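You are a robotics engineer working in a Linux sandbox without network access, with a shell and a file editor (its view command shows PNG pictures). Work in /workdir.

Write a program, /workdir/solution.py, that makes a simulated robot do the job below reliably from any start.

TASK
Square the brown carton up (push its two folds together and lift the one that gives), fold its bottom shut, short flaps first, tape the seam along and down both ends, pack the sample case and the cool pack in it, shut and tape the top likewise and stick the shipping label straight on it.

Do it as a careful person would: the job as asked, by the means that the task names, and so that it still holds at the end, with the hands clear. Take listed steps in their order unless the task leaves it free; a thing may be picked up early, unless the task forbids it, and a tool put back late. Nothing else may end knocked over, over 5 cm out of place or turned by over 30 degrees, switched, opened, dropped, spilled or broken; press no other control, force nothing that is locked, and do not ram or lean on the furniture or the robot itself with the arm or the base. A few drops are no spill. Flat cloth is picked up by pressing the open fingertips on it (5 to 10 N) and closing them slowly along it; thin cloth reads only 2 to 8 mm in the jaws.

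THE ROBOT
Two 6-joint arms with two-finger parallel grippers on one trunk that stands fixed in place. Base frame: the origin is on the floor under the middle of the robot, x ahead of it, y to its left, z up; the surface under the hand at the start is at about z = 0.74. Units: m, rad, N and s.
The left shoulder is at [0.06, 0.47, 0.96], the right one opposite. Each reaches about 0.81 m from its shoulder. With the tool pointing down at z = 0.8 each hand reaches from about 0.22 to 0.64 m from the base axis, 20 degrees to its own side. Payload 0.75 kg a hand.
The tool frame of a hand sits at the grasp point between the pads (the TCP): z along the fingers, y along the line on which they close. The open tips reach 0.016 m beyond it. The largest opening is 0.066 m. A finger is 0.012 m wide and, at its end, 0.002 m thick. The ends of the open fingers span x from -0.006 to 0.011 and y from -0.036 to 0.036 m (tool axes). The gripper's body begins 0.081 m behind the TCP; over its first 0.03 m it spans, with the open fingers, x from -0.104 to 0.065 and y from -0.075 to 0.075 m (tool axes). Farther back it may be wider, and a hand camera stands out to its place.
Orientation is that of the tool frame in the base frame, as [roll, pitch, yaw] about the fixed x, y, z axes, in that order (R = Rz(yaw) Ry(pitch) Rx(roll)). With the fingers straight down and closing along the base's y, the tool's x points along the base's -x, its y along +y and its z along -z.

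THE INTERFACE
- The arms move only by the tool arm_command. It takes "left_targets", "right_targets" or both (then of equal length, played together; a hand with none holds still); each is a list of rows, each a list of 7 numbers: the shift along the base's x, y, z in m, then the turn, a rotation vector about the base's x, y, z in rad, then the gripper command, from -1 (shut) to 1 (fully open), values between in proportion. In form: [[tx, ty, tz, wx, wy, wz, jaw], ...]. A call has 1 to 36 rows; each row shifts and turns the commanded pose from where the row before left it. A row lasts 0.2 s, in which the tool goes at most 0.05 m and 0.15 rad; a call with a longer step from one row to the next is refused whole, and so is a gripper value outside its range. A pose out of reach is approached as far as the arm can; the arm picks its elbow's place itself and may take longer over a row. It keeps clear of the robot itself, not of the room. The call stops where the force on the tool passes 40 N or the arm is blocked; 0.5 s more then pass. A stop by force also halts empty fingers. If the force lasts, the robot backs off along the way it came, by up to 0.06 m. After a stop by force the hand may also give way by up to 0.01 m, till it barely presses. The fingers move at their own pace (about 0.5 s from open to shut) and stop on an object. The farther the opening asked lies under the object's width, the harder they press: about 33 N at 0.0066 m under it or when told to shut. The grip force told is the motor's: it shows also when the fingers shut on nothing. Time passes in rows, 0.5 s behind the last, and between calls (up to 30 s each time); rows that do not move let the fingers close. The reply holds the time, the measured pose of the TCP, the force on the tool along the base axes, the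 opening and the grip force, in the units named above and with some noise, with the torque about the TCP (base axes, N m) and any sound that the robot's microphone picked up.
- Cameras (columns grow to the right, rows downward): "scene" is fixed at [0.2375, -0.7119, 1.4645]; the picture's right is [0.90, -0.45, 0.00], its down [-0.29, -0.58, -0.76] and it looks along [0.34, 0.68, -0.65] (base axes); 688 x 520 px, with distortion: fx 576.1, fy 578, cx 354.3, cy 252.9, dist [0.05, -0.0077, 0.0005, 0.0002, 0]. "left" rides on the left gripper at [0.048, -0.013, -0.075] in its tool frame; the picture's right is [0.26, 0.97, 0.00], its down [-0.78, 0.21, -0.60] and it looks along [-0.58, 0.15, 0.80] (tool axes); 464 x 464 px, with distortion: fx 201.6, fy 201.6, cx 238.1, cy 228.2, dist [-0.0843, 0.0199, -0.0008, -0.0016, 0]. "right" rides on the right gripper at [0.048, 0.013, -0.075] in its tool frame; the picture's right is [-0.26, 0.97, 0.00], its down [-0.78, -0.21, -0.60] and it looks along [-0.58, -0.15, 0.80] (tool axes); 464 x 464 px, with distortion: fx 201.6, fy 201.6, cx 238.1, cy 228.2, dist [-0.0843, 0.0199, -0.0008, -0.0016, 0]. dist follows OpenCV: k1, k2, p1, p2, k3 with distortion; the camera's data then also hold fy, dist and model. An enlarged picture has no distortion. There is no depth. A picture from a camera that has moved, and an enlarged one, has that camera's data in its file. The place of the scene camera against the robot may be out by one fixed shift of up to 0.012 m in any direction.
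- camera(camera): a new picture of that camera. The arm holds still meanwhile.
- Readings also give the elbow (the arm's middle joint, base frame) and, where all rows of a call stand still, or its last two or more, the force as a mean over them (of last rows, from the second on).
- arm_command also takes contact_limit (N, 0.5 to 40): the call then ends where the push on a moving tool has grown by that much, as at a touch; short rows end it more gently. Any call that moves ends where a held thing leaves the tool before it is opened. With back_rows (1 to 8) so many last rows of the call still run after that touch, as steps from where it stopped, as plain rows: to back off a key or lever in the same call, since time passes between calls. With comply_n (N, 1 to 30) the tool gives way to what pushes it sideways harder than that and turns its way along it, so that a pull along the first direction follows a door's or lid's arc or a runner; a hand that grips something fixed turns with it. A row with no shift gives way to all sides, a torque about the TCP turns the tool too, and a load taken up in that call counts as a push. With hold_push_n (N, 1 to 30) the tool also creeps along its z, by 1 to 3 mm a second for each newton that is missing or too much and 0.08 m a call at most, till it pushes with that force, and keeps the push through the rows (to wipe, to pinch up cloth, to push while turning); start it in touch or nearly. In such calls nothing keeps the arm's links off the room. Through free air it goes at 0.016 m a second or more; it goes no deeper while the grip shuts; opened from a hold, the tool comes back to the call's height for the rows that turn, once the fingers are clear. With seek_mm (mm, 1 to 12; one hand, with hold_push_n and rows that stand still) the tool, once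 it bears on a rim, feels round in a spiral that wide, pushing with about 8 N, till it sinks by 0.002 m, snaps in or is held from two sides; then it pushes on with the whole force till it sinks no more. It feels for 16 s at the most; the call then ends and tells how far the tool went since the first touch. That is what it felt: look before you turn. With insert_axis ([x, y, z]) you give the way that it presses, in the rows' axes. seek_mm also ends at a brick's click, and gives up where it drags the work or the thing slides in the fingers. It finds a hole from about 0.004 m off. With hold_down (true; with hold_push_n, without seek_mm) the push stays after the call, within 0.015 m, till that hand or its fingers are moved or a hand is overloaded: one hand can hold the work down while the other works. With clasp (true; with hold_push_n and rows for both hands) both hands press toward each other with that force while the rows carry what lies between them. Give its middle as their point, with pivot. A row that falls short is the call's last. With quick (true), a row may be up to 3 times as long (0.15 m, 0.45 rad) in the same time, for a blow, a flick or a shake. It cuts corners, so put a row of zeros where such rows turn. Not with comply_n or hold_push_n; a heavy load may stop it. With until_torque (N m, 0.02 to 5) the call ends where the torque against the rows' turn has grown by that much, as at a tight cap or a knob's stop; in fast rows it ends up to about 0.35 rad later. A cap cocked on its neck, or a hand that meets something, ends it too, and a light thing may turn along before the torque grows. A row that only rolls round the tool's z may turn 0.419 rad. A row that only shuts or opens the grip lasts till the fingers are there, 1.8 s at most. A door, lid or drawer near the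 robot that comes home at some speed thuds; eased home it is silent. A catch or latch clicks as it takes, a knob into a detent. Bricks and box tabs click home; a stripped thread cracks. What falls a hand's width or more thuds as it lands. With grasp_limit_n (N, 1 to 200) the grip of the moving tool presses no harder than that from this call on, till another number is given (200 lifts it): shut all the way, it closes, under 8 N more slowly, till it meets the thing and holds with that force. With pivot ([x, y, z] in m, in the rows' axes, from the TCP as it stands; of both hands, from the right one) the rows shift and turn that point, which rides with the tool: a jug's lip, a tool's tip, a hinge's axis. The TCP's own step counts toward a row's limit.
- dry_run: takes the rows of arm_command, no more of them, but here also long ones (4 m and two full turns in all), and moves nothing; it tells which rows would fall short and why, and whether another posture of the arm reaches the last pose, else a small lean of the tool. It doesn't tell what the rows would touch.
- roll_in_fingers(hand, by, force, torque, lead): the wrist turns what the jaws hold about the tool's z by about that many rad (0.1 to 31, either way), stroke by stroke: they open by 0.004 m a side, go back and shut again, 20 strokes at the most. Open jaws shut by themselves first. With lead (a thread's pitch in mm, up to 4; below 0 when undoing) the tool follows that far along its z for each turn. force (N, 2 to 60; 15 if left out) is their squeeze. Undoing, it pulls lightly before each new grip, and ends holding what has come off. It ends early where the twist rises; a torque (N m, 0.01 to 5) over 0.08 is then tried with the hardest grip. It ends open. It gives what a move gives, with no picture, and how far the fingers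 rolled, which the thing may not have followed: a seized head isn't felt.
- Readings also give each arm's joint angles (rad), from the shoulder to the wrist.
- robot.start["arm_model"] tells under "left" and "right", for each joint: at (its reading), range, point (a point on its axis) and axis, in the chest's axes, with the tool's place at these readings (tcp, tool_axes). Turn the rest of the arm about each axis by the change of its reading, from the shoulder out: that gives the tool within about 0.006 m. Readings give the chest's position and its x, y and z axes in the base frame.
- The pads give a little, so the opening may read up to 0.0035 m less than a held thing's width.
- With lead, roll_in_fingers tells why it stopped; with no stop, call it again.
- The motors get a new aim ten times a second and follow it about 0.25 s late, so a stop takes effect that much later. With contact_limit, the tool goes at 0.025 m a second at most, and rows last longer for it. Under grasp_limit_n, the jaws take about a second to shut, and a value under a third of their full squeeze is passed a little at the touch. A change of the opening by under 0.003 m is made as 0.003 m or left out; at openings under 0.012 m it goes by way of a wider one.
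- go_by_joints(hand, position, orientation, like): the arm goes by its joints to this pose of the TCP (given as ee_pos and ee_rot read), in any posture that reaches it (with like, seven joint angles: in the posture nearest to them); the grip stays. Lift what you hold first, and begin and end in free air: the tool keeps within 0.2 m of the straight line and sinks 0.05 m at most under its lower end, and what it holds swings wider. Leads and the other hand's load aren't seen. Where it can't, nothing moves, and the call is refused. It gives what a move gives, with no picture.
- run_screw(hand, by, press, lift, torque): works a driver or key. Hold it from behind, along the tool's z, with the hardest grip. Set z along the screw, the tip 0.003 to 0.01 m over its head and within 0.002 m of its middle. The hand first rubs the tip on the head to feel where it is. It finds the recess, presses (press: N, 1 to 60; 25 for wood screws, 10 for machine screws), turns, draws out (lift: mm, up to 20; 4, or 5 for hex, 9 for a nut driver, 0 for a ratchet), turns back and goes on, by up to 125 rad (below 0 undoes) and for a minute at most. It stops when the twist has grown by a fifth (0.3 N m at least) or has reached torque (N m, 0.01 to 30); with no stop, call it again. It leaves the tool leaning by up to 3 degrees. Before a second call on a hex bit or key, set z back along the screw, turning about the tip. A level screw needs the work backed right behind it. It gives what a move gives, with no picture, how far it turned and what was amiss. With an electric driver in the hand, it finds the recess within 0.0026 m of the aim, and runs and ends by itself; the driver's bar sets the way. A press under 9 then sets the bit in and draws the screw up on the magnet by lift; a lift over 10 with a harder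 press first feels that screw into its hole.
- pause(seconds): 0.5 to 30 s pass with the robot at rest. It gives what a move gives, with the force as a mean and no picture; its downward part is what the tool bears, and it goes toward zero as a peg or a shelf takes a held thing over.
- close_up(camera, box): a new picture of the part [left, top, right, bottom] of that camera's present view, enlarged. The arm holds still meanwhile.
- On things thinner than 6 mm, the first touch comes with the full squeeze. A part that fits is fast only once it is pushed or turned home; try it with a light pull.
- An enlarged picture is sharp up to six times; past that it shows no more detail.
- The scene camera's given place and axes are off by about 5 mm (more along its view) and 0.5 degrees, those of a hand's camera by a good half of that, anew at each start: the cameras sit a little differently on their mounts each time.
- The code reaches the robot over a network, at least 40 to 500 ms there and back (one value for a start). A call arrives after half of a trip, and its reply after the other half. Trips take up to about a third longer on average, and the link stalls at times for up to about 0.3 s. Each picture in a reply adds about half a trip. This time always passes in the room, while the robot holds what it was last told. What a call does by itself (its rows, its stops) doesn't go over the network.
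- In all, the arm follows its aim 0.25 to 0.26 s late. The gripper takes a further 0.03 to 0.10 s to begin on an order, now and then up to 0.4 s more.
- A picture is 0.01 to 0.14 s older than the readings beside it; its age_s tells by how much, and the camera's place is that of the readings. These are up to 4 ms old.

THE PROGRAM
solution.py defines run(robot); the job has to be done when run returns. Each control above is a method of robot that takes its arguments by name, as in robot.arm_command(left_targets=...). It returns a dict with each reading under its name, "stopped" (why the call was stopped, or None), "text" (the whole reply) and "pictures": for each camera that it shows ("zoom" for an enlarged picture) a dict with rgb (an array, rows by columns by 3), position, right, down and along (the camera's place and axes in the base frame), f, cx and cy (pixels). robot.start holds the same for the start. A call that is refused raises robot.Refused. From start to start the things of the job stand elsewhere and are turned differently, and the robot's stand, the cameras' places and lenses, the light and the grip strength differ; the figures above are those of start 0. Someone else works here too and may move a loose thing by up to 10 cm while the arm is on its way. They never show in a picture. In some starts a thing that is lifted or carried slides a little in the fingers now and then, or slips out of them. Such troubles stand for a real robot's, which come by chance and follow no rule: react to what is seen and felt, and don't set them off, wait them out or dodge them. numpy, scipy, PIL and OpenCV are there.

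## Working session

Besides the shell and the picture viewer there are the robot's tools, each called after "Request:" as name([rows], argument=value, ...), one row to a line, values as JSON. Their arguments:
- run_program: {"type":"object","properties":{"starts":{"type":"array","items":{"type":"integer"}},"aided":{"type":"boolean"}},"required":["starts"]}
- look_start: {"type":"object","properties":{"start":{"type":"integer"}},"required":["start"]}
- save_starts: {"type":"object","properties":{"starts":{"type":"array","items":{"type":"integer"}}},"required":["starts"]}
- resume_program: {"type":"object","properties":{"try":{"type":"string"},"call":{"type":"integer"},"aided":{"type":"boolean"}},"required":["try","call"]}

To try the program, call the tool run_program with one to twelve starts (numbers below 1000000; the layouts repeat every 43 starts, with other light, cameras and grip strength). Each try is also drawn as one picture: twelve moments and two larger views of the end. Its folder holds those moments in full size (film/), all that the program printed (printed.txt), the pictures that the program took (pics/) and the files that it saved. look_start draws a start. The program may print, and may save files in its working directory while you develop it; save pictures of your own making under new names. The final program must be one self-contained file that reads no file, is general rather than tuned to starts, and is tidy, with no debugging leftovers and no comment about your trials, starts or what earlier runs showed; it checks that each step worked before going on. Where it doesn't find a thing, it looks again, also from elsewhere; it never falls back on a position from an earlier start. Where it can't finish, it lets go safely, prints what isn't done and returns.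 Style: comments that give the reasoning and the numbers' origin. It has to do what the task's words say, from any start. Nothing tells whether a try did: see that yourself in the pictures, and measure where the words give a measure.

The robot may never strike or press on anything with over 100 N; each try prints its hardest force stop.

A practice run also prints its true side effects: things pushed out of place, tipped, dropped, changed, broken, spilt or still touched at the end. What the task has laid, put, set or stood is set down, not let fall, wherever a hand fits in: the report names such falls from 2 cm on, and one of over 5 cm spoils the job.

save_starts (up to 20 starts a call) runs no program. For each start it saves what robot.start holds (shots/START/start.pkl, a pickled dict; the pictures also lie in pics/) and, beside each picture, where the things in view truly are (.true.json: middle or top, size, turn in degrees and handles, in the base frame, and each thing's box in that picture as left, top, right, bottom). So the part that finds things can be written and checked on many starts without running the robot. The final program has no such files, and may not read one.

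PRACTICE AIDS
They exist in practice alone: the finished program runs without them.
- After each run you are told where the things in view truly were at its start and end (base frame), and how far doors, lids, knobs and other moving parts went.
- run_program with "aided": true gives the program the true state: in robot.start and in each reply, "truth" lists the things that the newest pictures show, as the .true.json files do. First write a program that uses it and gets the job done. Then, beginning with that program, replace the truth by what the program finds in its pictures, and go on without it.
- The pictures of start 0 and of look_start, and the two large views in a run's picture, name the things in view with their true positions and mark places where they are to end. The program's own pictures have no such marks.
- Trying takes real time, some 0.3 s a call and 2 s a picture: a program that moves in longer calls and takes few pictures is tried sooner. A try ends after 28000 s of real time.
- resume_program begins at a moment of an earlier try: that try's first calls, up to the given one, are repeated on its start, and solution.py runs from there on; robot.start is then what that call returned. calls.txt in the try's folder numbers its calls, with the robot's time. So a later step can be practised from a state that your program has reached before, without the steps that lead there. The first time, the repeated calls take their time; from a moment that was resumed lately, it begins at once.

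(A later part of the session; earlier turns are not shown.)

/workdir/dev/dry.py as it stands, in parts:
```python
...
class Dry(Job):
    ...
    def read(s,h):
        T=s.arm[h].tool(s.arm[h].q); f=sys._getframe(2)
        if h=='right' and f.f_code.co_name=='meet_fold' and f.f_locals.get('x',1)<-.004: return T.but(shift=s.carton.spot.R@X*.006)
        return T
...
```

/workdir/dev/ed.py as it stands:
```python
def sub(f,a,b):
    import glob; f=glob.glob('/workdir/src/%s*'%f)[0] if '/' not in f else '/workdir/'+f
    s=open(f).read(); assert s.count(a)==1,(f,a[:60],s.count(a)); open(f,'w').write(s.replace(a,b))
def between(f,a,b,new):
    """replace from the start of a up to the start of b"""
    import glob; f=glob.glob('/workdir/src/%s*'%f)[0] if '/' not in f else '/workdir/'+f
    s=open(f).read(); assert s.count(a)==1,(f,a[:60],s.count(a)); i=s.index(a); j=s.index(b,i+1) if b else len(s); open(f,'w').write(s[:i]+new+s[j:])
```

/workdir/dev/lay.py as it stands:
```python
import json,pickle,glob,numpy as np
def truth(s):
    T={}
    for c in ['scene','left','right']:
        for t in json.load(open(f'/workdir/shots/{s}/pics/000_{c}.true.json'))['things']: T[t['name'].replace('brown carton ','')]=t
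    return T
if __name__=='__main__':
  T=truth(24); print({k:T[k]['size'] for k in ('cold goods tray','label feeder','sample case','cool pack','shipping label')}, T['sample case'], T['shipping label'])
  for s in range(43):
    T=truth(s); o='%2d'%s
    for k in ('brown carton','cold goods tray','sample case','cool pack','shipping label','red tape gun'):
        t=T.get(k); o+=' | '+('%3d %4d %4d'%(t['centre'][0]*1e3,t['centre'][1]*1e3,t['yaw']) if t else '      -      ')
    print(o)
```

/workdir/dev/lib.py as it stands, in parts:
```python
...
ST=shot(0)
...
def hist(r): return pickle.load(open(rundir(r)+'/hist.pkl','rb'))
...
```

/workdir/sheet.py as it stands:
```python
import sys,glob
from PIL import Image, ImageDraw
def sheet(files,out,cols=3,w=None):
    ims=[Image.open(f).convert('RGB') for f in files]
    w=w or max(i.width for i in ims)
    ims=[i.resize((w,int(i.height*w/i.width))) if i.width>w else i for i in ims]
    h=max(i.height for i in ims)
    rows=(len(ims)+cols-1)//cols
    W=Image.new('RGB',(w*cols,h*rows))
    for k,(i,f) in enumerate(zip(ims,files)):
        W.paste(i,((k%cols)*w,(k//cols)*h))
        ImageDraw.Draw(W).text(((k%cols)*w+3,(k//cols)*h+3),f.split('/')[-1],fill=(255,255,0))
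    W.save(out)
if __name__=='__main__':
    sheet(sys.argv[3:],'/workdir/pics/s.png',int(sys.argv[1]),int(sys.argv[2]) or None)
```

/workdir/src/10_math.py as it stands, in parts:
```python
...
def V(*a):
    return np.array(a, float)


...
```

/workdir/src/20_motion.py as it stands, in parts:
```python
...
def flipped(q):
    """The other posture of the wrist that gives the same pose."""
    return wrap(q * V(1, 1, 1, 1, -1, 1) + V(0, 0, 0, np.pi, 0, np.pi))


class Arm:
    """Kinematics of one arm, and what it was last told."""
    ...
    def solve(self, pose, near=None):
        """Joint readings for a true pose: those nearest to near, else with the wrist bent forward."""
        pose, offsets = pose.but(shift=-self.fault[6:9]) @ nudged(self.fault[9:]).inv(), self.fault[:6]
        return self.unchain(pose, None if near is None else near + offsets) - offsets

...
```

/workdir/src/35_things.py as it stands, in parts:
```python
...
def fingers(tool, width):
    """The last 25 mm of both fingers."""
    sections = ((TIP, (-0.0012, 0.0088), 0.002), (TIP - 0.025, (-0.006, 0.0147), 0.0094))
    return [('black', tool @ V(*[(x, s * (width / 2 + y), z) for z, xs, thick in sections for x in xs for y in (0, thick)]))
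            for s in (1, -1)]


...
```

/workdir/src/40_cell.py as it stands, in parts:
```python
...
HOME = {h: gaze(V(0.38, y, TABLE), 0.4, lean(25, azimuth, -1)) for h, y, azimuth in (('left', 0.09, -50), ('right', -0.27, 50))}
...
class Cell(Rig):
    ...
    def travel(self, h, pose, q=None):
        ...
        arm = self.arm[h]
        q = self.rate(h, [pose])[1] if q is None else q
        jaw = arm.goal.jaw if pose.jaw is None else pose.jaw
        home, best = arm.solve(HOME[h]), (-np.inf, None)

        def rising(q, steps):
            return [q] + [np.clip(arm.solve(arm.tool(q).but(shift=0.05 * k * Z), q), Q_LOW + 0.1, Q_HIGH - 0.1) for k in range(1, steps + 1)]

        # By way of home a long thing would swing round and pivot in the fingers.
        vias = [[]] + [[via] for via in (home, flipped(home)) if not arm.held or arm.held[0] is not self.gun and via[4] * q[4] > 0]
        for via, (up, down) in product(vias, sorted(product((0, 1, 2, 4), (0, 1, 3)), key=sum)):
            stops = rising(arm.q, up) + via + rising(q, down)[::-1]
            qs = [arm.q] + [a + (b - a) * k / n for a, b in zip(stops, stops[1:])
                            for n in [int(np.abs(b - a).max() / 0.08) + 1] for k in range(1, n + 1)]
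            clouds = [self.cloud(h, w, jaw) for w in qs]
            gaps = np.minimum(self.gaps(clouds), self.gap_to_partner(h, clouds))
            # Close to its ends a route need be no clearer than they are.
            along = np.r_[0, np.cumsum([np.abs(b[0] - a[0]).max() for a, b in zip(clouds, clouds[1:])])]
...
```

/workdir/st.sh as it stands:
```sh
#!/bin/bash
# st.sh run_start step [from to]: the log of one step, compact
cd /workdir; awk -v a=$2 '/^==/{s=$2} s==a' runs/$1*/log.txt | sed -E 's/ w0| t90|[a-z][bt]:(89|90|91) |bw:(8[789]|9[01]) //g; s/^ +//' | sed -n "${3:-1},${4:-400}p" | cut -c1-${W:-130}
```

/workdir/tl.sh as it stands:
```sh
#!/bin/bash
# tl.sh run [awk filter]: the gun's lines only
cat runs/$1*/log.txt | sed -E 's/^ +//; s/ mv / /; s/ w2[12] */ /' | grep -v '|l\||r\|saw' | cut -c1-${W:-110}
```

```bash
cd /workdir && ./tl.sh 091 | awk '/FOUND/{on=14} /held|WALL|FOUND|snap|Could|==/ || on-->0' | head -60; F=$(ls runs/091_start1096/pics/*.png | tail -3|head -2); python3 sheet.py 2 464 $F
```

```text
== 5 tape the bottom (call 200, t 348, real 0)
[219] held 0.87/95 d[-5 0 0] [-1 2 0] est[151 -511 -125] s44 true[154 -509 -125] s44 o-19/-19 T0.23 
[233] held 0.93/104 d[0 0 0] [0 0 0] est[143 -5 -49] s0 true[144 -3 -44] s0 o0/0 T0.07 
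[244] held 0.94/102 d[0 0 0] [0 0 0] est[120 -8 -48] s2 true[120 -4 -44] s1 o0/-0 T-0.12 
[244] FOUND idle0.08 est[120 -8 -48] s2 true[120 -4 -44] s1 o0/-0 T-0.12 
[245] est[119 -7 -48] s-0 true[121 -5 -44] s0 o-0/-1 T-0.16 
[246] est[115 -6 -48] s-2 true[122 -4 -45] s0 o-0/-1 T-0.45 
[247] est[106 -5 -48] s-4 true[121 0 -48] s1 o0/-1 T-0.49 w23 
[248] est[95 -5 -42] s-7 true[123 0 -45] s1 o0/-1 T-0.49 w23 
[249] est[89 -6 -38] s-9 true[121 -1 -45] s1 o0/-1 T-0.55 w24 
[250] est[82 -7 -35] s-12 true[121 1 -44] s0 o1/-1 T-0.58 w25 
[251] est[77 -9 -33] s-14 true[122 -1 -46] s-1 o1/-1 T-0.69 w25 
[252] est[71 -9 -31] s-17 true[122 1 -49] s-1 o2/-0 T-0.77 w26 rip
[253] est[64 -9 -28] s-19 true[121 4 -49] s-1 o3/-0 T-0.90 w27 
[254] est[58 -6 -16] s-20 true[119 10 -39] s-1 o4/-0 T-0.77 w27 
[255] est[58 -5 -9] s-20 true[121 11 -33] s0 o4/-0 T-0.84 w28 rip
[256] est[56 -6 1] s-21 true[120 11 -23] s0 o4/-0 T-0.83 w28 
[257] est[54 -6 3] s-21 true[121 11 -22] s0 o4/-0 T-0.94 w28 
[258] est[52 -6 16] s-22 true[121 11 -10] s0 o4/-1 T-0.86 w28 rip
[258] WALL 4.9 tw24 sh[1 -2 1] rips3 b[-1 -5 -4] est[52 -6 16] s-22 true[121 11 -10] s0 o4/-1 T-0.86 w28
[260] held 0.94/103 d[-11 0 0] [0 6 -1] est[122 15 8] s1 true[124 15 13] s1 o6/6 T0.07 
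[281] held 0.95/91 d[-1 0 0] [0 0 1] est[-137 -2 2] s53 true[-141 -5 6] s53 o-0/-0 T0.33 
[294] held 0.96/87 d[-1 0 0] [0 0 2] est[-117 3 -23] s53 true[-121 0 -20] s53 o0/0 T0.45 
[294] FOUND idle0.33 est[-117 3 -23] s53 true[-121 0 -20] s53 o0/0 T0.45 
[295] est[-113 0 -14] s55 true[-121 -2 -15] s53 o-0/-0 T0.50 w23 
[296] est[-106 -2 -9] s58 true[-121 -1 -19] s53 o0/-0 T0.47 w24 
[297] est[-102 -3 -8] s59 true[-120 0 -23] s53 o0/-1 T0.58 w24 
[298] est[-100 -4 -1] s62 true[-120 -3 -19] s54 o-0/-1 T0.57 w24 
[299] est[-96 -5 6] s64 true[-122 -3 -19] s54 o-0/-1 T0.64 w25 
[300] est[-92 -5 12] s67 true[-120 -4 -19] s55 o-0/-2 T0.67 w26 rip
[301] est[-87 -3 22] s69 true[-120 0 -18] s54 o0/-1 T0.80 w27 
[302] est[-85 -2 30] s72 true[-120 2 -17] s55 o1/-1 T0.90 w28 
[303] est[-83 0 36] s73 true[-121 3 -17] s55 o2/-0 T1.02 w28 rip
[304] est[-81 2 40] s75 true[-121 4 -18] s55 o2/0 T1.24 w29 
[305] est[-81 3 30] s75 true[-121 5 -29] s55 o2/1 T1.22 w29 rip
[306] est[-79 2 14] s74 true[-121 5 -45] s54 o2/1 T1.34 w29 rip
[307] est[-78 2 4] s74 true[-120 5 -54] s53 o2/1 T1.34 w30 
[307] WALL 6.3 tw-24 sh[3 -2 -1] rips4 b[4 0 -6] est[-78 2 4] s74 true[-120 5 -54] s53 o2/1 T1.34 w30
[308] heard: snap
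[308] est[-65 1 -4] s62 true[-122 5 -54] s41 o2/1 T1.13 w30 
== 6 lay the tape gun aside (call 312, t 512, real 273)
[314] held 0.93/113 d[-7 -1 1] [1 5 10] est[122 -508 -88] s37 true[124 -506 -86] s37 o-8/-8 T0.29 w25
[319] held 0.96/116 d[-2 0 0] [-1 1 -13] est[156 -437 -147] s89 true[154 -439 -144] s90 o15/15 T-0.00 
== 7 tip the carton on its end (call 325, t 532, real 308)
```

View /workdir/pics/s.png

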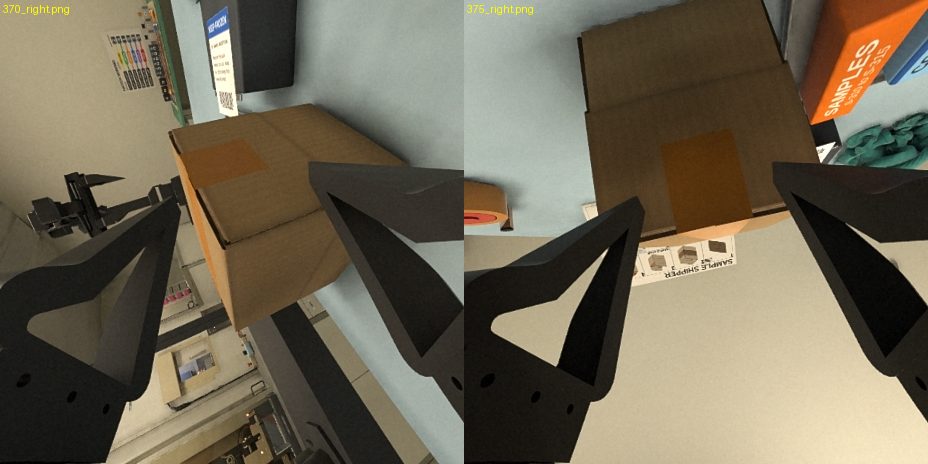

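```bash
cd /workdir && cat src/50_carton.py; sed -n 273,286p src/40_cell.py
```

```text
# ---------------------------------------------------------------- opening, turning and shifting the carton

# Where the carton is closed and taped, its seam pointing at the robot: farther off the gun does not reach the far
# wall, nearer by it has no room between the near wall and the trunk.
BENCH = placed(0.385, -0.135, TABLE, rad(-2))
# There, but turned so that each hand can come straight at one of its ends.
ASKEW = placed(0.375, -0.13, TABLE, rad(-75))
# The crease about which the right wall rises, in the axes of the flat carton.
HINGE = V(0.1, 0, 0.004)
# How the carton is opened: its corner angle, the left hand's push, the right one's toward it and along the wall (N).
OPENING = ((2, 6, 8, 0), (10, 13, 15, 0), (22, 11, 13, 0), (40, 4, 5, 2), (48, 2, 2, 4), (80, 2, 2, 4), (92, 3, 2, 7))


def left_stop(roll, x, z, corner, force=0):
    """The shut left fingers as a stop at the left fold, in the axes of the flat carton. They lean out of the way
    of the wall as that rises."""
    tilt = np.interp(corner, (40, 80, 92), (20, 40, 50))
    return tip_at(V(x, 0, z), rx(rad(roll)) @ lean(tilt, 0, -1), SHUT, force * X)


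def claw_at(x, z, push=ZERO):
    """The outer finger of the open right hand at the right fold. It leans, as the fold opens only under an edge."""
    R = lean(22, 180) @ rz(-SQUARE)
    return tip_at(V(x, 0, z) - 0.033 * R[:, 1] * np.sign(R[0, 1]), R, OPEN, push)


def lifting(hinge, corner, slide=0, squeeze=0, down=0, beyond=0):
    """The claw on the arc of the right fold: it pushes toward the left fold, and along the wall to stay hooked in."""
    wall = V(np.cos(rad(corner)), 0, np.sin(rad(corner)))
    x, _, z = hinge + slide * X + (WIDTH + beyond) * wall
    return claw_at(x, z, -squeeze * unit(LENGTH * X + WIDTH * wall) - down * wall)


def squaring_ways(slide, corner):
    """The ways that each hand may take if the carton slides this far to make room for the left one."""
    stops = ((-0.12, 0.09, corner), (-0.118, 0.002, corner), (slide - 0.115, 0.016, 92), (slide - 0.13, 0.05, 90), (slide - 0.17, 0.12, 86))
    outside = lifting(HINGE + 0.02 * X, corner)
    return dict(left={roll: [left_stop(roll, *stop) for stop in stops] for roll in (0, -16, 16)},
                right={0: [outside.but(shift=0.08 * Z), outside.but(shift=-0.007 * Z), lifting(HINGE, max(corner, 40)),
                           lifting(HINGE, 92, slide), lifting(HINGE, 134, slide)]})


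def turning_path(start, end, corners, lift):
    """Poses from one stance to another, with the lowest corner so far off the table in between."""
    between = [start.toward(end, f) for f in np.linspace(0, 1, 7)]
    return [start] + [pose.but(shift=(TABLE + lift - (pose @ corners)[:, 2].min()) * Z) for pose in between] + [end]


class CartonWork(Cell):

    def take_stock(self):
        """After a mishap, see from several sides which state the carton is in."""
        carton, views, fits = self.carton, [self.view(name) for name in CAMERAS], []
        for h in HANDS:
            if not self.arm[h].held:
                views += filter(None, [self.view_from_elsewhere(h, carton.pose.p, 0.35)])
                self.rest(h)
        for state in carton.variants():
            carton.state = state
            fits.append((self.measure(carton, views), carton.state))
        # A later variant has more freedom, so it has to fit clearly better.
        best = max(share for share, _ in fits)
        carton.state = next(state for share, state in fits if share >= best - 0.03)
        if best:
            carton.former = []

    def clearance(self, spots):
        """How far the carton would be from the other things at these spots; what is lower than 15 mm does not count."""
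        outline = np.vstack([corners for _, corners in self.carton.shape(self.carton.x)])
        low, high = [f(self.carton.spot.inv() @ outline, 0) for f in (np.min, np.max)]
        rim = V(*[(x, y, 0.015) for x in np.linspace(low[0], high[0], 7) for y in np.linspace(low[1], high[1], 7)])
        return self.gaps([(spot @ rim, np.zeros(len(rim))) for spot in spots], [self.carton]).min()

    def squaring_room(self, spot):
        """The margin that the hands have for squaring the carton at a spot, and the slide that gives it."""
        return max(((min(max(self.rate(h, [spot @ pose for pose in way], [self.carton])[0] for way in ways.values())
                         for h, ways in squaring_ways(slide, deg(self.carton.x[3])).items()), slide) for slide in (0.08, 0.11, 0.04, 0)),
                   key=lambda t: min(t[0], 0.12))

    def lay_out(self):
        """Turn and drag the flat carton to where both hands have room to work on it, unless it lies there."""
        for _ in range(5):
            here = self.carton.spot
            best = (self.squaring_room(here)[0] + 0.04, here, here)
            turns = [placed(*here.p, yaw) for yaw in rad((-95, -85, -75)) if abs(yaw - here.yaw) > rad(7)]
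            routes = [(turned, placed(x, here.p[1] + dy, TABLE, turned.yaw)) for turned in [here] + turns
                      for x in np.arange(max(0.33, self.edge + 0.05), 0.44, 0.02) for dy in np.arange(-0.06, 0.07, 0.02)]
            for turned, spot in sorted(routes, key=lambda route: 3 * apart(here, route[0]) + apart(*route)):
                if best[0] < 0.13 and self.clearance(dense([here, turned, spot])[1:]) > min(0.005, self.clearance([here]) - 0.002):
                    best = max(best, (self.squaring_room(spot)[0] - 0.02 * (turned is not here), turned, spot), key=lambda t: t[0])
            _, turned, spot = best
            if spot is here:
                return
            self.drag(*((spot, WIDTH / 2) if turned is here else (turned, 0.22)))

    def drag(self, spot, x):
        """The fingertips grip card better than the table does, so it follows them: straight if they press on its
        middle, and round its middle if they press on its end."""
        carton = self.carton
        bearing = deg(np.arctan2(*(carton.spot @ (x * X) - self.arm['right'].shoulder)[1::-1]) - carton.x[2])
        presses = {(tilt, y): tip_at(V(x, y, 0.012), lean(tilt, bearing, -1), OPEN) for y in (0, -0.04) for tilt in (10, 25, 35)}
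        chosen = self.approach(carton, lambda: carton.spot, right={
            choice: [press.but(shift=0.09 * Z), press, carton.spot.inv() @ spot @ press] for choice, press in presses.items()})
        press = presses[chosen['right']]
        self.settle(dict(right=carton.spot @ press.but(shift=0.03 * Z)))
        self.confirm(carton)
        self.settle(dict(right=carton.spot @ press.but(shift=0.015 * Z)))
        press = press.but(shift=self.feel(dict(right=carton.spot @ press))['right'] * Z)
        self.bear(dict(right=[carton.spot.toward(spot, f) @ press.but(push=-12 * Z) for f in (0, 0.15, 0.4, 0.7, 1, 1)]), 7, jam=0.04)
        self.move(dict(right=[spot @ press, spot @ press.but(shift=0.09 * Z)]))
        carton.put(spot)
        self.find(carton)

    def square(self):
        """Push the two folds together and lift the right one, then fold it well over so that it springs back square."""
        carton = self.carton
        if abs(carton.x[3] - SQUARE) < rad(20):
            return
        if carton.x[3] < rad(12):
            self.lay_out()
        slide = self.squaring_room(carton.spot)[1]
        roll = self.approach(carton, lambda: carton.spot, **squaring_ways(slide, deg(carton.x[3])))['left']
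        spot, start, stop_at = carton.spot, max(2, deg(carton.x[3])), partial(left_stop, roll)
        outside = lifting(HINGE + 0.02 * X, start)

        def go(step, **ways):
            self.move({h: [spot @ pose for pose in way] for h, way in ways.items()}, step=step)

        def off(h, pose):
            return spot.inv() @ (self.read(h) @ (TIP * Z)) - pose @ (TIP * Z)

        def tips():
            return off('left', stop_at(0, 0, start)), off('right', claw_at(0, 0))

        def meet_fold(height):
            """Nudge the carton against the left hand. More than a touch would bend the arm off the fold's height."""
            self.settle(dict(left=spot @ stop_at(-0.118, low, start), right=spot @ outside.but(shift=(height + 0.005) * Z)), step=0.008)
            rise = 0
            for x in (0.015, 0.008, 0.002, -0.002, -0.005, -0.008, -0.011, -0.014, -0.017):
                pose = lifting(HINGE + V(x, 0, height), start)
                go(0.005, right=[pose.but(shift=rise * Z)])
                lag = off('right', pose)
                rise -= 0.7 * lag[2]
                if x < 0 and lag[0] - tips()[0][0] - 0.118 > 0.0045:
                    return True
            return False

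        def open_to(corners):
            ways = dict(left=[], right=[])
            for corner in corners:
                push, squeeze, down = [np.interp(max(corner, 2 * start - 4), *np.transpose(OPENING)[[0, k]]) for k in (1, 2, 3)]
                moved = slide * np.interp(corner, (max(40, start), 84), (0, 1))
                ways['left'].append(stop_at(x + moved, low + np.interp(corner, (40, 48, 80, 92), (0, 0.006, 0.01, 0.014)), corner, push))
                ways['right'].append(lifting(hinge, corner, moved, squeeze, down))
            go(0.005 if corners[-1] < 30 else 0.01, **ways)

        # The folds are only 7 mm thick, so the hands feel for the table.
        self.settle(dict(left=spot @ stop_at(-0.118, 0.02, start), right=spot @ outside.but(shift=0.012 * Z)))
        self.confirm(carton)
        felt = self.feel(dict(left=spot @ stop_at(-0.118, 0, start), **dict(right=spot @ claw_at(0.265, 0)) if start < 6 else {}))
        low, height = felt['left'] + 0.0005, felt.get('right', 0) + 0.0005
        if max(abs(low), abs(height)) > 0.008:
            raise Trouble('the fingers did not come down on the table beside the carton')
        # Met above its hinge while the left one is met below, the right fold is the one that gives.
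        for _ in range(5):
            go(0.008, left=[stop_at(-0.118, low + 0.008, start)], right=[outside.but(shift=(height + 0.012) * Z)])
            self.trim(*HANDS)
            if not meet_fold(height):
                height -= 0.003
                continue
            left, right = tips()
            x, hinge = left[0], V(right[0] - WIDTH * np.cos(rad(start)), 0, HINGE[2] + height)
            open_to([start, start + 8, start + 20])
            if norm(np.subtract(*tips())) < norm(left - right) - 0.0035:
                break
            open_to([start])
            height += 0.002
        else:
            raise Trouble('neither fold gives')
        open_to([corner for corner in (40, 48, 56, 64, 72, 80, 86, 92) if corner > start + 20])
        go(0.015, left=squaring_ways(slide, start)['left'][roll][-2:] + [stop_at(slide - 0.22, 0.24, 60)],
           right=[lifting(hinge, corner, slide, 1, 8) for corner in (98, 103)])
        go(0.01, right=[lifting(hinge, corner, slide, 1, 5) for corner in (110, 118, 126, 134)])
        self.pause(8)       # the creases set with time
        go(0.01, right=[lifting(hinge, corner, slide, beyond=beyond) for corner, beyond in (
            (126, 0.002), (116, 0.003), (106, 0.004), (96, 0.006), (86, 0.012), (76, 0.03), (72, 0.08))])
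        carton.put(spot.but(shift=spot.R @ X * (slide - 0.007)))
        carton.expect(corner=(90, 20))
        if not self.look(carton) or abs(carton.x[3] - SQUARE) > rad(20):
            raise Trouble('the carton has not opened up square')

    def clasp(self, stance, spots, wall, lift=0.015):
        """Clasp the carton between the shut fingertips of both hands and take it into a stance, at most a quarter turn
        away, at the first of the spots that leaves the hands room. wall is the one that faces left."""
        carton = self.carton
        (box, half), = carton.bounds()
        corners = carton.pose.inv() @ box @ block(ZERO, half)
        outward = dict(left=OUTWARD[wall], right=-OUTWARD[wall])

        def path(spot):
            return turning_path(carton.pose, carton.frame(np.r_[spot.p[:2], spot.yaw, carton.x[3:]], stance), corners, lift)

        def clasps(h, spot):
            # The fingers point at the wall's middle and, half way through the turn, downward.
            n, poses = outward[h], path(spot)
            down = frame(n, x=-poses[len(poses) // 2].R[2])[:, 0]
            for slant, swing, side in product((35, 25, 45), (0, -15, 15, -30, 30), (-1, 1)):
                toward = rot(n * rad(swing)) @ down
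                R = frame(toward * np.sin(rad(slant)) - n * np.cos(rad(slant)), x=side * toward)
                if slant < 40 or side < 0:
                    yield tip_at(n * (REACH[wall] + BOARD / 2 + 0.006 * np.sin(rad(slant))) - 0.01 * Z * (wall == LEFT), R)

        def way(h, clasp, spot):
            clear, poses = clasp.but(shift=0.03 * outward[h]), path(spot)
            return [(poses[0] @ clear).but(shift=0.06 * Z), poses[0] @ clear] + [pose @ clasp for pose in poses[::2]] + [poses[-1] @ clear]

        best = (-np.inf, None, None)
        for spot in spots:
            if self.clearance([spot]) > min(0, self.clearance([carton.spot]) - 0.002):
                rated = {h: max(((self.rate(h, way(h, c, spot), [carton])[0], c) for c in clasps(h, spot)), key=lambda t: min(t[0], 0.15))
                         for h in HANDS}
                best = max(best, (min(room for room, _ in rated.values()), spot, rated), key=lambda t: t[0])
                if best[0] > 0.1:
                    break
        _, spot, rated = best
        if not rated:
            raise Trouble('there is no room to turn the carton')
        clasp = {h: rated[h][1] for h in HANDS}
        self.approach(carton, lambda: carton.pose, **{h: {0: [carton.pose.inv() @ p for p in way(h, clasp[h], spot)]} for h in HANDS})
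        poses = path(spot)
        self.settle({h: [poses[0] @ clasp[h].but(shift=gap * outward[h]) for gap in (0.03, 0.015)] for h in HANDS})
        self.confirm(carton)
        poses, carton.former = path(spot), [carton.state]
        carton.put(spot)
        carton.expect(stance)
        # 6 N hold the carton against turning between the tips; more would shear it.
        pressed = {h: clasp[h].but(push=-6 * outward[h]) for h in HANDS}
        self.move({h: poses[0] @ pressed[h] for h in HANDS}, step=0.005)
        self.move({h: [pose @ pressed[h] for pose in poses[1:]] for h in HANDS}, step=0.012, turn=0.07)
        self.move({h: [poses[-1] @ clasp[h].but(shift=gap * outward[h]) for gap in (0, 0.03)] for h in HANDS}, step=0.01)
        self.rest(*HANDS)
        if not self.look(carton):
            raise Trouble('the carton has not come along')
        carton.former = []

    def bottom_up(self):
        carton = self.carton
        if carton.stance == 'tube':
            here = placed(*carton.pose.p[:2], TABLE, carton.x[2])
            carton.expect(corner=(deg(carton.x[3]), 10), upper=(0, 2), lower=(0, 2))
            spots = [ASKEW, here] + [here.toward(placed(0.37, y, TABLE, rad(-85)), 0.7) for y in (here.p[1], -0.13)]
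            self.clasp('legs', [self.on_table(spot) for spot in spots], NEAR)

    def tip(self, stance):
        """One of the two quarter turns, toward the robot, that bring the taped bottom down."""
        carton = self.carton
        if carton.stance != stance:
            self.clasp(stance, [placed(0.39, y, TABLE, 0) for y in (-0.13, -0.11, -0.15, -0.09, -0.17, -0.07, -0.19, -0.05)], LEFT)
        if stance == 'over':
            carton.expect('upright', upper=(0, 3), lower=(90, 0.5))

    def shift(self, flap, spots, lift):
        """Take the carton through some spots by one of its standing flaps."""
        carton, n = self.carton, OUTWARD[flap]
        pinches = {(tilt, side): Pose(n * REACH[flap] + 0.04 * Z, rot(n * rad(tilt)) @ frame(-Z, y=side * n), jaw_for(0.035))
                   for tilt in (0, 20, -20) for side in (1, -1)}

        def path():
            return [spot.but(shift=(carton.rim.p[2] - TABLE + lift) * Z) for spot in dense([carton.spot] + spots, 2)]

        pinch = pinches[self.approach(carton, lambda: carton.rim, right={
            choice: [pinch.but(shift=0.07 * Z), pinch] + [carton.rim.inv() @ pose @ pinch for pose in path()[::2]]
            for choice, pinch in pinches.items()})['right']]
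        self.ease('right', carton.rim @ pinch)
        self.grip('right', SHUT, 20)
        if self.width('right') < 0.001:
            raise Trouble('the flap is not between the fingers')
        self.move(dict(right=[pose @ pinch.but(jaw=SHUT) for pose in path()]), step=0.012, turn=0.08)
        carton.put(spots[-1])
        self.settle(dict(right=carton.rim @ pinch.but(jaw=SHUT)), step=0.01)
        self.grip('right', pinch.jaw)
        self.move(dict(right=carton.rim @ pinch.but(shift=0.08 * Z)))
        self.rest('right')
        self.find(carton)

    def bring(self, goal, within=0.012, degrees=4):
        """On its legs the carton is lifted by a long flap and turned where it has room; upright it is slid by a short one.
        Folded flaps give no hold, so then it is clasped. Its place matters less sideways, and less with each try."""
        carton = self.carton
        for slack in (1, 1.2, 1.5, 2, 2):
            if norm((carton.x[:2] - goal.p[:2]) * (1, 0.7)) < slack * within and abs(carton.x[2] - goal.yaw) < slack * rad(degrees):
                return
            if carton.upper[NEAR if carton.stance == 'upright' else RIGHT] > 15:
                self.clasp(carton.stance, [goal], LEFT, 0.015 * (carton.stance == 'legs'))
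            elif carton.stance == 'upright':
                self.shift(NEAR, [goal], 0)
            elif abs(carton.x[2] - goal.yaw) < rad(20):
                self.shift(RIGHT, [goal], 0.015)
            else:
                turns = [[placed(*goal.p + dy * Y, a) for a in (carton.x[2], goal.yaw)] for dy in (0, 0.03, -0.03, 0.06, -0.06)]
                self.shift(RIGHT, max(turns, key=lambda spots: self.clearance(dense(spots, 6))) + [goal], 0.02)
        raise Trouble('the carton does not stay in its place')


        """A spot, moved away from the robot if that is needed to have it so far inside the table's edge."""
        return spot.but(shift=max(0, self.edge + inside - spot.p[0]) * X)

    def approach(self, thing, origin, cameras=CAMERAS, bend=None, **options):
        """Each hand has options, {choice: way}, the ways given in the axes origin(). It goes to the beginning of
        the best one and looks again, until the thing is found where it was expected. Tells the choices."""
        self.rest(*[h for h in HANDS if h not in options and not self.goal(h).push.any()])
        for _ in range(4):
            before, chosen = origin(), {}
            for h, ways in options.items():
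                rated = {choice: self.rate(h, [before @ pose for pose in way], [thing], bend) for choice, way in ways.items()}
                # Among those with room enough, the earlier and the nearer ones are preferred.
                costs = [0.004 * k + 0.003 * np.abs(q - self.arm[h].q).max() - min(margin, 0.18) for k, (margin, q) in enumerate(rated.values())]
                chosen[h] = list(rated)[int(np.argmin(costs))]
```

```bash
cd /workdir && W=220 ./st.sh 085_start1079 7 | head -20;  W=220 ./st.sh 085_start1089 7 | head -14
```

```text
== 7 tip the carton on its end (call 307, t 457, real 512)
[312] saw carton slr 0.81/123 [392 -133] -2 [88 90 90 90 90] e[-2 -1 -1] -0.2 | bt:1 lb:92 
approach {'l': (0, 16), 'r': (0, 25)}
[318] saw carton slr 0.90/284 [392 -133] -2 [88 90 90 88 85] e[-2 -1 -1] -0.2 | bt:1 lb:92 
STOP 324 left hand out of reach, approached as far as the arm can: row 26 (row 26: joint 4 at its end (1 is at the shoulder); short by 0.009 m and 0.105 rad)
Could not tip the carton on its end: left hand out of reach, approached as far as the arm can: row 26 (row 26: joint 4 at its end (1 is at the shoulder); short by 0.009 m and 0.105 rad).
RETRY 324 [0.25 0.17 0.25 0.25]
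[324]  |l[328 159 1015] e[4 -5 -5] F[0 -1 -3] w66 |r[390 -252 855] e[-3 0 -1] F[2 1 -4] C[393 -199 849] y89 t93 bt:1 
[340] MISSED carton slrlr 0.39/186 0.42/192 0.42/192 0.42/193 
[340] saw carton slrlr 0.75/333 [394 -127] -1 [88 90 90 88 86] e[-1 -2 0] 89.3 | bt:1 
== 7 tip the carton on its end (call 283, t 446, real 494)
[290] saw carton slr 0.84/166 [394 -136] -2 [88 90 90 90 89] e[-1 1 -1] 0.1 | bt:2 rb:92 
approach {'l': (0, 13), 'r': (0, 25)}
[295] saw carton slr 0.88/255 [395 -136] -2 [88 90 90 88 89] e[0 1 -1] 0.2 | bt:2 rb:92 
STOP 301 left hand out of reach, approached as far as the arm can: row 18 (row 18: joint 4 at its end (1 is at the shoulder); short by 0.013 m and 0.105 rad)
Could not tip the carton on its end: left hand out of reach, approached as far as the arm can: row 18 (row 18: joint 4 at its end (1 is at the shoulder); short by 0.013 m and 0.105 rad).
RETRY 301 [0.25 0.14 0.25 0.25]
[301]  |l[324 157 1019] e[6 -10 -9] F[1 0 -2] w66 |r[390 -255 855] e[-3 -2 -1] F[2 1 -4] C[394 -208 849] y92 t93 bt:1 
[317] MISSED carton slrlr 0.37/185 0.44/198 0.44/196 0.44/196 
[317] saw carton slrlr 0.84/370 [392 -135] 2 [88 90 90 88 89] e[1 -1 0] -87.7 | bt:1 
```

```bash
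cd /workdir && cat > dev/n3.py <<'E'
exec(open('/workdir/dev/lib.py').read())
run,h,a,b=sys.argv[1],sys.argv[2],*map(int,sys.argv[3:5])
for n,name,k,r in hist(run):
    if a<=n<=b and h+'_joint angles' in r:
        print(n,name,len(k.get(h+'_targets',[])),np.delete(r[h+'_joint angles'],2),np.array(r[h+'_ee_pos']), np.round(k.get('like',[]),2))
E
python3 dev/n3.py 085_start1079 left 321 327;python3 dev/n3.py 085_start1089 left 298 304; python3 -c "
exec(open('/workdir/dev/lib.py').read())
a=Arm('left'); q=a.solve(HOME['left']); print(q,flipped(q)); print([j['range'] for j in ST['arm_model']['left']['joints']] if 'joints' in ST['arm_model']['left'] else ST['arm_model']['left'])"
```

```text
321 arm_command 5 [ 0.89  0.61  1.87  2.74  0.53 -0.66] [ 0.4  -0.01  0.86] []
322 arm_command 8 [ 0.89  0.5   1.84  2.81  0.22 -0.02] [0.42 0.01 0.88] []
323 go_by_joints 0 [ 0.89  0.4   1.8   2.92 -0.2   0.81] [0.41 0.05 0.89] [ 0.88  0.37  0.    1.79  2.91 -0.2   0.82]
324 arm_command 36 [ 0.9   0.05  1.68  3.06 -1.18  2.84] [0.33 0.15 1.02] []
326 arm_command 0 [ 0.9   0.05  1.68  3.06 -1.18  2.84] [0.33 0.15 1.02] []
327 arm_command 6 [ 0.94  0.01  1.59  3.   -1.29  2.8 ] [0.33 0.15 1.06] []
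298 arm_command 5 [ 0.89  0.61  1.87  2.72  0.51 -0.58] [ 0.39 -0.01  0.85] []
299 arm_command 5 [ 0.89  0.52  1.83  2.77  0.22 -0.94] [0.41 0.01 0.87] []
300 go_by_joints 0 [ 0.89  0.4   1.8   2.89 -0.23 -1.61] [0.41 0.05 0.89] [ 0.89  0.37  0.    1.78  2.89 -0.24 -1.61]
301 arm_command 35 [ 0.91  0.05  1.67  3.06 -1.21 -2.9 ] [0.33 0.15 1.02] []
303 arm_command 0 [ 0.91  0.05  1.67  3.06 -1.21 -2.9 ] [0.33 0.15 1.02] []
304 arm_command 0 [ 0.91  0.05  1.67  3.06 -1.21 -2.9 ] [0.33 0.15 1.02] []
[ 0.87 -0.01  1.67  0.    1.32 -0.  ] [ 0.87 -0.01  1.67 -3.14 -1.32  3.14]
{'at': [0.71367, 0.14923, 0.00017, 1.54217, -0.00052, 1.46485, 0.71122], 'range': [[-3.05433, 3.05433], [-1.81514, 1.22173], [0.0, 0.0], [0.03491, 3.10669], [-3.05433, 3.05433], [-1.8326, 2.19911], [-3.05433, 3.05433]], 'point': [[0.06, 0.47, -0.048], [0.06, 0.47, 0.0], [0.06, 0.47, 0.0], [0.1382, 0.4023, 0.2878], [0.2883, 0.2723, 0.2638], [0.3634, 0.2073, 0.2517], [0.3623, 0.2084, 0.147]], 'axis': [[0.0, 0.0, -1.0], [0.6545, 0.756, 0.0], [0.0, 0.0, 0.0], [0.6545, 0.756, 0.0], [-0.7505, 0.6498, 0.1202], [0.6546, 0.756, 0.0005], [0.0107, -0.0099, 0.9999]], 'slides': [False, False, False, False, False, False, False], 'tcp': [0.3613, 0.2093, 0.052], 'tool_axes': [[-1.0, 0.0015, 0.0099], [0.0016, 1.0, 0.0099], [-0.0099, 0.0099, -0.9999]]}
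```

```bash
cd /workdir && python3 - <<'E'
exec(open('/workdir/dev/ed.py').read())
sub('40',"""        # By way of home a long thing would swing round and pivot in the fingers.
        vias = [[]] + [[via] for via in (home, flipped(home)) if not""","""        # At home with the wrist flipped, the forearm and the hand are rolled nearly to their ends.
        rolled = V(*home[:3], np.copysign(2.8, arm.q[3] + q[3]), -home[4], np.copysign(2.8, arm.q[5] + q[5]))
        # By way of home a long thing would swing round and pivot in the fingers.
        vias = [[]] + [[via] for via in (home, rolled) if not""")
E
cat src/60_flaps.py src/65_packing.py
```

```text
# ---------------------------------------------------------------- folding the flaps
# Poses are in the axes of the carton's rim. A flap springs back by four tenths of the angle that it was folded to.

LONG_FLAP = dict(left=LEFT, right=RIGHT)


def on_flap(flap, angle, radius, R, force=0, gap=0, aside=ZERO, face=1):
    """Shut fingertips on the outer (1) or inner face of a flap that is folded in by an angle, at a radius from its hinge."""
    n, a = OUTWARD[flap], rad(angle)
    hinge = n * REACH[flap] - BOARD * Z * (flap in (NEAR, FAR)) + aside
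    along, out = Z * np.cos(a) - n * np.sin(a), face * (n * np.cos(a) + Z * np.sin(a))
    return touching(hinge + radius * along + out * (BOARD / 2 + gap), out, R, SHUT, -force * out)


def folding_force(angle):
    """A crease resists with up to 0.3 N m."""
    return np.interp(angle, (-20, 10, 40, 100, 137), (1, 2, 3.5, 5, 7))


def astride(flap, choice, angle, gap=0):
    """The open hand astride a short wall, the inner finger on its flap. Turned this way, the gripper stays outside
    the long flaps. At 128 degrees, shutting the jaws to 30 mm folds the flap on to 148."""
    tilt, side = choice
    R = lean(np.interp(angle, (40, 110), (42, tilt)), 180 * (flap == FAR)) @ rz(side * SQUARE)
    pose = on_flap(flap, angle, np.interp(angle, (85, 128), (0.045, 0.05)), R, folding_force(angle) * (not gap), gap)
    return pose.but(shift=-0.033 * R[:, 1] * np.sign(R[2, 1]), jaw=OPEN)


def on_near_flap(azimuth, angle, gap=0):
    """The sample case stops this flap at 116 degrees."""
    angle = min(angle, 116)
    return on_flap(NEAR, angle, 0.045, lean(48, azimuth, -1), folding_force(angle) * (not gap), gap, 0.02 * Y)


def on_far_flap(tilt, angle, gap=0):
    R = lean(np.interp(angle, (0, 70), (tilt, 15)), 90) @ rz(-SQUARE)
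    return on_flap(FAR, angle, 0.045, R, folding_force(angle) * (not gap), gap)


def on_long_flap(h, azimuth, angle, gap=0):
    R = lean(np.interp(angle, (-35, 90), (55, 40)), azimuth)
    return on_flap(LONG_FLAP[h], angle, np.interp(angle, (0, 90), (0.062, 0.05)), R, folding_force(angle) * (not gap), gap, -0.01 * X)


class FlapWork(CartonWork):

    def on_rim(self, **ways):
        return {h: [self.carton.rim @ pose for pose in way] for h, way in ways.items()}

    def splay(self):
        """Bend the long flaps outward: the gripper is wider than the room between them."""
        carton = self.carton
        if carton.upper[LEFT:].max() < -15:
            return

        def inside(h, R, angle, radius, force=0, gap=0):
            return on_flap(LONG_FLAP[h], -angle, radius, R, force, gap, -0.045 * X, face=-1)

        def way(h, R):
            start = -carton.upper[LONG_FLAP[h]]
            return [inside(h, R, start, 0.06, 0, 0.022).but(shift=0.06 * Z)] + [
                inside(h, R, *s) for s in ((start, 0.06, 0, 0.022), (start / 2 + 10, 0.06, 1, 0.008), (30, 0.058, 2), (50, 0.055, 2),
                                           (68, 0.055, 3), (50, 0.06), (35, 0.07, 0, 0.005), (25, 0.14))]

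        leans = dict(left=[(36, -65), (42, -65), (36, -50), (26, -65), (32, -90)], right=[(30, 90), (36, 75)])
        chosen = self.approach(carton, lambda: carton.rim, **{h: {c: way(h, lean(*c)) for c in leans[h]} for h in HANDS})
        ways = self.on_rim(**{h: way(h, lean(*chosen[h])) for h in HANDS})
        self.settle({h: ways[h][:2] for h in HANDS}, step=0.012)
        self.move({h: ways[h][2:6] for h in HANDS}, step=0.008)
        self.pause(6)
        self.move({h: ways[h][6:] for h in HANDS}, step=0.015)
        carton.expect(upper=((*carton.upper[:LEFT], -32, -32), (3, 3, 15, 15)))
        self.find(carton)
        if carton.upper[LEFT:].max() > -15:
            raise Trouble('a long flap has not been bent outward')

    def fold_short_flaps(self, on, choices, aside, last):
        """Both at once, so that the pushes cancel, and as deep as they go, so that they stay nearly shut.
        Tells the ways off them."""
        carton = self.carton
        angles = (10, 25, 40, 55, 70, 85, 100, 115, last - 5, last)
        chosen = self.approach(carton, lambda: carton.rim, **{h: {
            c: [on[h](c, 0, 0.022).but(shift=aside[h]), on[h](c, 0, 0.022)] + [on[h](c, a) for a in angles[::3]] for c in choices[h]}
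            for h in HANDS})
        self.settle(self.on_rim(**{h: [on[h](chosen[h], 0, 0.022)] for h in HANDS}))
        self.bear(self.on_rim(**{h: [on[h](chosen[h], a) for a in angles] for h in HANDS}), 5)
        return self.on_rim(**{h: [on[h](chosen[h], *s) for s in ((100, 0.001), (80, 0.01), (70, 0.03), (75, 0.09))] for h in HANDS})

    def fold_bottom_ends(self):
        """The long flaps pass over a short one only if that stays within 8 degrees of shut."""
        carton = self.carton
        self.bring(self.on_table(ASKEW), 0.025, 15)
        leaving = self.fold_short_flaps(dict(left=partial(astride, NEAR), right=partial(astride, FAR)),
                                        {h: list(product((26, 30), (1, -1))) for h in HANDS},
                                        dict(left=V(-0.02, 0, 0.04), right=V(0.02, 0, 0.04)), 128)
        deepest = {h: self.goal(h) for h in HANDS}
        self.move({h: [pose.but(jaw=jaw_for(width), push=-4 * Z) for width in (0.055, 0.045, 0.036, 0.029)]
                   for h, pose in deepest.items()}, grasp_limit_n=14)
        self.pause(15)
        self.move({h: pose.but(push=ZERO) for h, pose in deepest.items()}, grasp_limit_n=200)
        self.move(leaving, step=0.012)
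        carton.expect(corner=(90, 3), upper=((86, 86, 0, 0), (8, 8, 3, 3)))
        self.find(carton)
        if carton.upper[:LEFT].min() < 79:
            raise Trouble('a short flap stands open')

    def fold_long_flaps(self, hands, press):
        """Fold them shut and keep pressing on them. The hand that is not named holds the carton meanwhile."""
        carton = self.carton

        def way(h, azimuth):
            start = carton.upper[LONG_FLAP[h]]
            return [on_long_flap(h, azimuth, start, 0.05).but(shift=0.04 * Z), on_long_flap(h, azimuth, start, 0.02)] + [
                on_long_flap(h, azimuth, angle) for angle in np.linspace(start + 12, 88, 7)]

        azimuths = dict(left=(-75, -60), right=(90, 75))
        chosen = self.approach(carton, lambda: carton.rim, **{h: {a: way(h, a) for a in azimuths[h]} for h in hands})
        ways = self.on_rim(**{h: way(h, chosen[h]) for h in hands})
        self.settle({h: ways[h][1] for h in hands})
        self.bear({h: ways[h][2:] for h in hands}, 4)
        self.move(self.on_rim(**{h: [on_long_flap(h, chosen[h], 90).but(push=-press * Z)] for h in hands}), step=0.005)
        for h in hands:
            if self.read(h).p[2] > self.goal(h).p[2] + 0.012:
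                raise Trouble('the %s long flap does not shut' % h)
            carton.x[4 + LONG_FLAP[h]] = SQUARE

    def close_bottom(self):
        self.bring(self.on_table(BENCH))
        self.fold_long_flaps(HANDS, 8)
        self.leave_long_flaps()

    def close_top(self):
        """The near flap does not go deep enough to stay shut, so the left hand stays on it, and holds the carton by it."""
        carton = self.carton
        self.bring(self.on_table(placed(*BENCH.p, 0)))
        if carton.upper[:LEFT].min() > 79:      # an earlier attempt got as far as that
            self.fold_long_flaps(HANDS, 8)
            return self.leave_long_flaps()
        self.splay()
        leaving = self.fold_short_flaps(dict(left=on_near_flap, right=on_far_flap), dict(left=(-18, -26, -35), right=(25, 32, 40)),
                                        dict(left=V(-0.02, 0.02, 0.04), right=V(0.005, -0.06, 0.04)), 140)
        self.move(dict(left=self.goal('left').but(push=-18 * Z)), step=0.005)
        self.pause(15)
        self.move(dict(right=leaving['right']), step=0.012)
        carton.expect(upper=((110, 84, *carton.upper[LEFT:]), (5, 5, 5, 5)))
        self.fold_long_flaps(['right'], 15)
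        self.move(dict(left=leaving['left']), step=0.012)
        self.fold_long_flaps(['left'], 8)
        self.leave_long_flaps()

    def leave_long_flaps(self):
        carton = self.carton
        self.pause(10)
        self.move(self.on_rim(**{h: [on_long_flap(h, 82 * -self.arm[h].side, *s) for s in ((70, 0.001), (50, 0.001), (35, 0.06))]
                                 for h in HANDS}), step=0.012)
        carton.expect(corner=(90, 1), upper=((86, 86, 50, 50), (2, 2, 15, 15)))
        self.find(carton)
        if carton.upper[LEFT:].min() < 30:
            raise Trouble('a long flap stands open')


# ---------------------------------------------------------------- packing

# The left hand cannot reach into the carton and the right one not the tray, so things change hands on the table here.
RELAY = placed(0.275, -0.11, TABLE, -SQUARE)
BEHIND_RELAY = placed(0.47, -0.135, TABLE, 0)
FLOOR = HEIGHT - 0.0065         # below the rim
ITEM_SLIP = (0.006, 0.0005, 0.006, 0.01, 0.15, 0.01)


def takes(grasp):
    """The ways down to an item, either way round."""
    return {turn: [take.but(shift=0.08 * Z), take] for turn in (0, np.pi) for take in [placed(0, 0, 0, turn) @ grasp.but(jaw=OPEN)]}


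class Packing(FlapWork):

    def open_top(self):
        self.bring(BEHIND_RELAY, 0.02, 6)
        self.splay()

    def to_relay(self, item):
        return [self.on_table(RELAY, 0.025).but(shift=(item.half[2] + z) * Z) for z in (0.06, 0.02, 0)]

    def pick(self, h, item, grasps, way):
        """Take an item by one of the grasps that can then take it along the way."""
        options = {(k, turn): (take, [pose @ grasp for pose in way]) for k, grasp in enumerate(grasps) for turn, take in takes(grasp).items()}
        k, turn = self.fetch(h, item, options)
        take = takes(grasps[k])[turn][1]
        self.settle({h: item.pose @ take.but(shift=0.04 * Z)})
        self.confirm(item, (h, 'scene'))
        take = item.pose @ take
        self.ease(h, take)
        self.grip(h, SHUT, 20)
        self.check_grip(h, item)
        self.hold(h, item, grasps[k].but(jaw=SHUT))
        self.move({h: take.but(shift=0.035 * Z, jaw=SHUT)}, step=0.015)

    def put(self, h, way, opening=0.066):
        """Set down what the hand holds, along a way given as poses of the item."""
        item, grasp = self.arm[h].held
        self.travel(h, way[0] @ grasp, self.rate(h, [pose @ grasp for pose in way], [self.carton])[1])
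        self.measure_held(h, ITEM_SLIP)
        grasp = self.arm[h].held[1]
        self.settle({h: [pose @ grasp for pose in way[:-1]]}, step=0.015)
        self.bear({h: [pose @ grasp for pose in dense(way[-2:])[1:]]}, 2, jam=0.012)
        self.check_grip(h, item)
        self.release(h, opening)
        item.put(way[-1])
        item.x[3] = way[-1].p[2] - item.half[2]
        self.move({h: [pose @ grasp.but(jaw=jaw_for(opening)) for pose in way[-2::-1]]}, step=0.02)

    def put_items_down(self):
        for h, arm in self.arm.items():
            if arm.held and isinstance(arm.held[0], Item):
                self.put(h, self.to_relay(arm.held[0]))

    def packed(self, item):
        return np.abs(self.carton.rim.inv() @ item.pose.p)[:2].max() < 0.06

    def stow(self, item, x, y, roll):
        """The fingers are thick, so the hand leans away from the wall that the item goes next to."""
        carton, grasp = self.carton, Pose((item.half[2] - 0.002) * Z, lean(0, 0, -1))
        self.put_items_down()
        self.rest(*HANDS)
        self.find(item)
        if not self.packed(item):
            self.bring(self.on_table(BEHIND_RELAY, 0.22), 0.015, 8)
            room = max(self.rate('right', [item.pose @ pose for pose in take], [item])[0] for take in takes(grasp).values())
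            if room < 0.12 and norm(item.pose.p - self.to_relay(item)[-1].p) > 0.02:
                slanted = [Pose((item.half[2] - 0.008) * Z, lean(tilt, 0, side)) for side in (-1, 1) for tilt in (25, 35, 45)]
                self.pick('left', item, slanted, self.to_relay(item))
                self.put('left', self.to_relay(item))
                self.rest('left')
            self.find(carton)
            low = item.half[2] + item.half[1] * abs(np.sin(rad(roll))) - FLOOR
            way = [carton.rim @ Pose(V(x, y, low + z), rx(rad(roll)))
                   for y, z, roll in ((-0.02, 0.18, max(12, roll)), (y, 0.045, roll), (y, 0, roll))]
            self.pick('right', item, [grasp], way)
            self.put('right', way, 0.06)
            item.x[3] = carton.rim.p[2] - FLOOR
            if not self.look(item, ('right',)) or not self.packed(item):
                raise Trouble('the %s is not seen in the carton' % item.name)
        self.things.remove(item)
```

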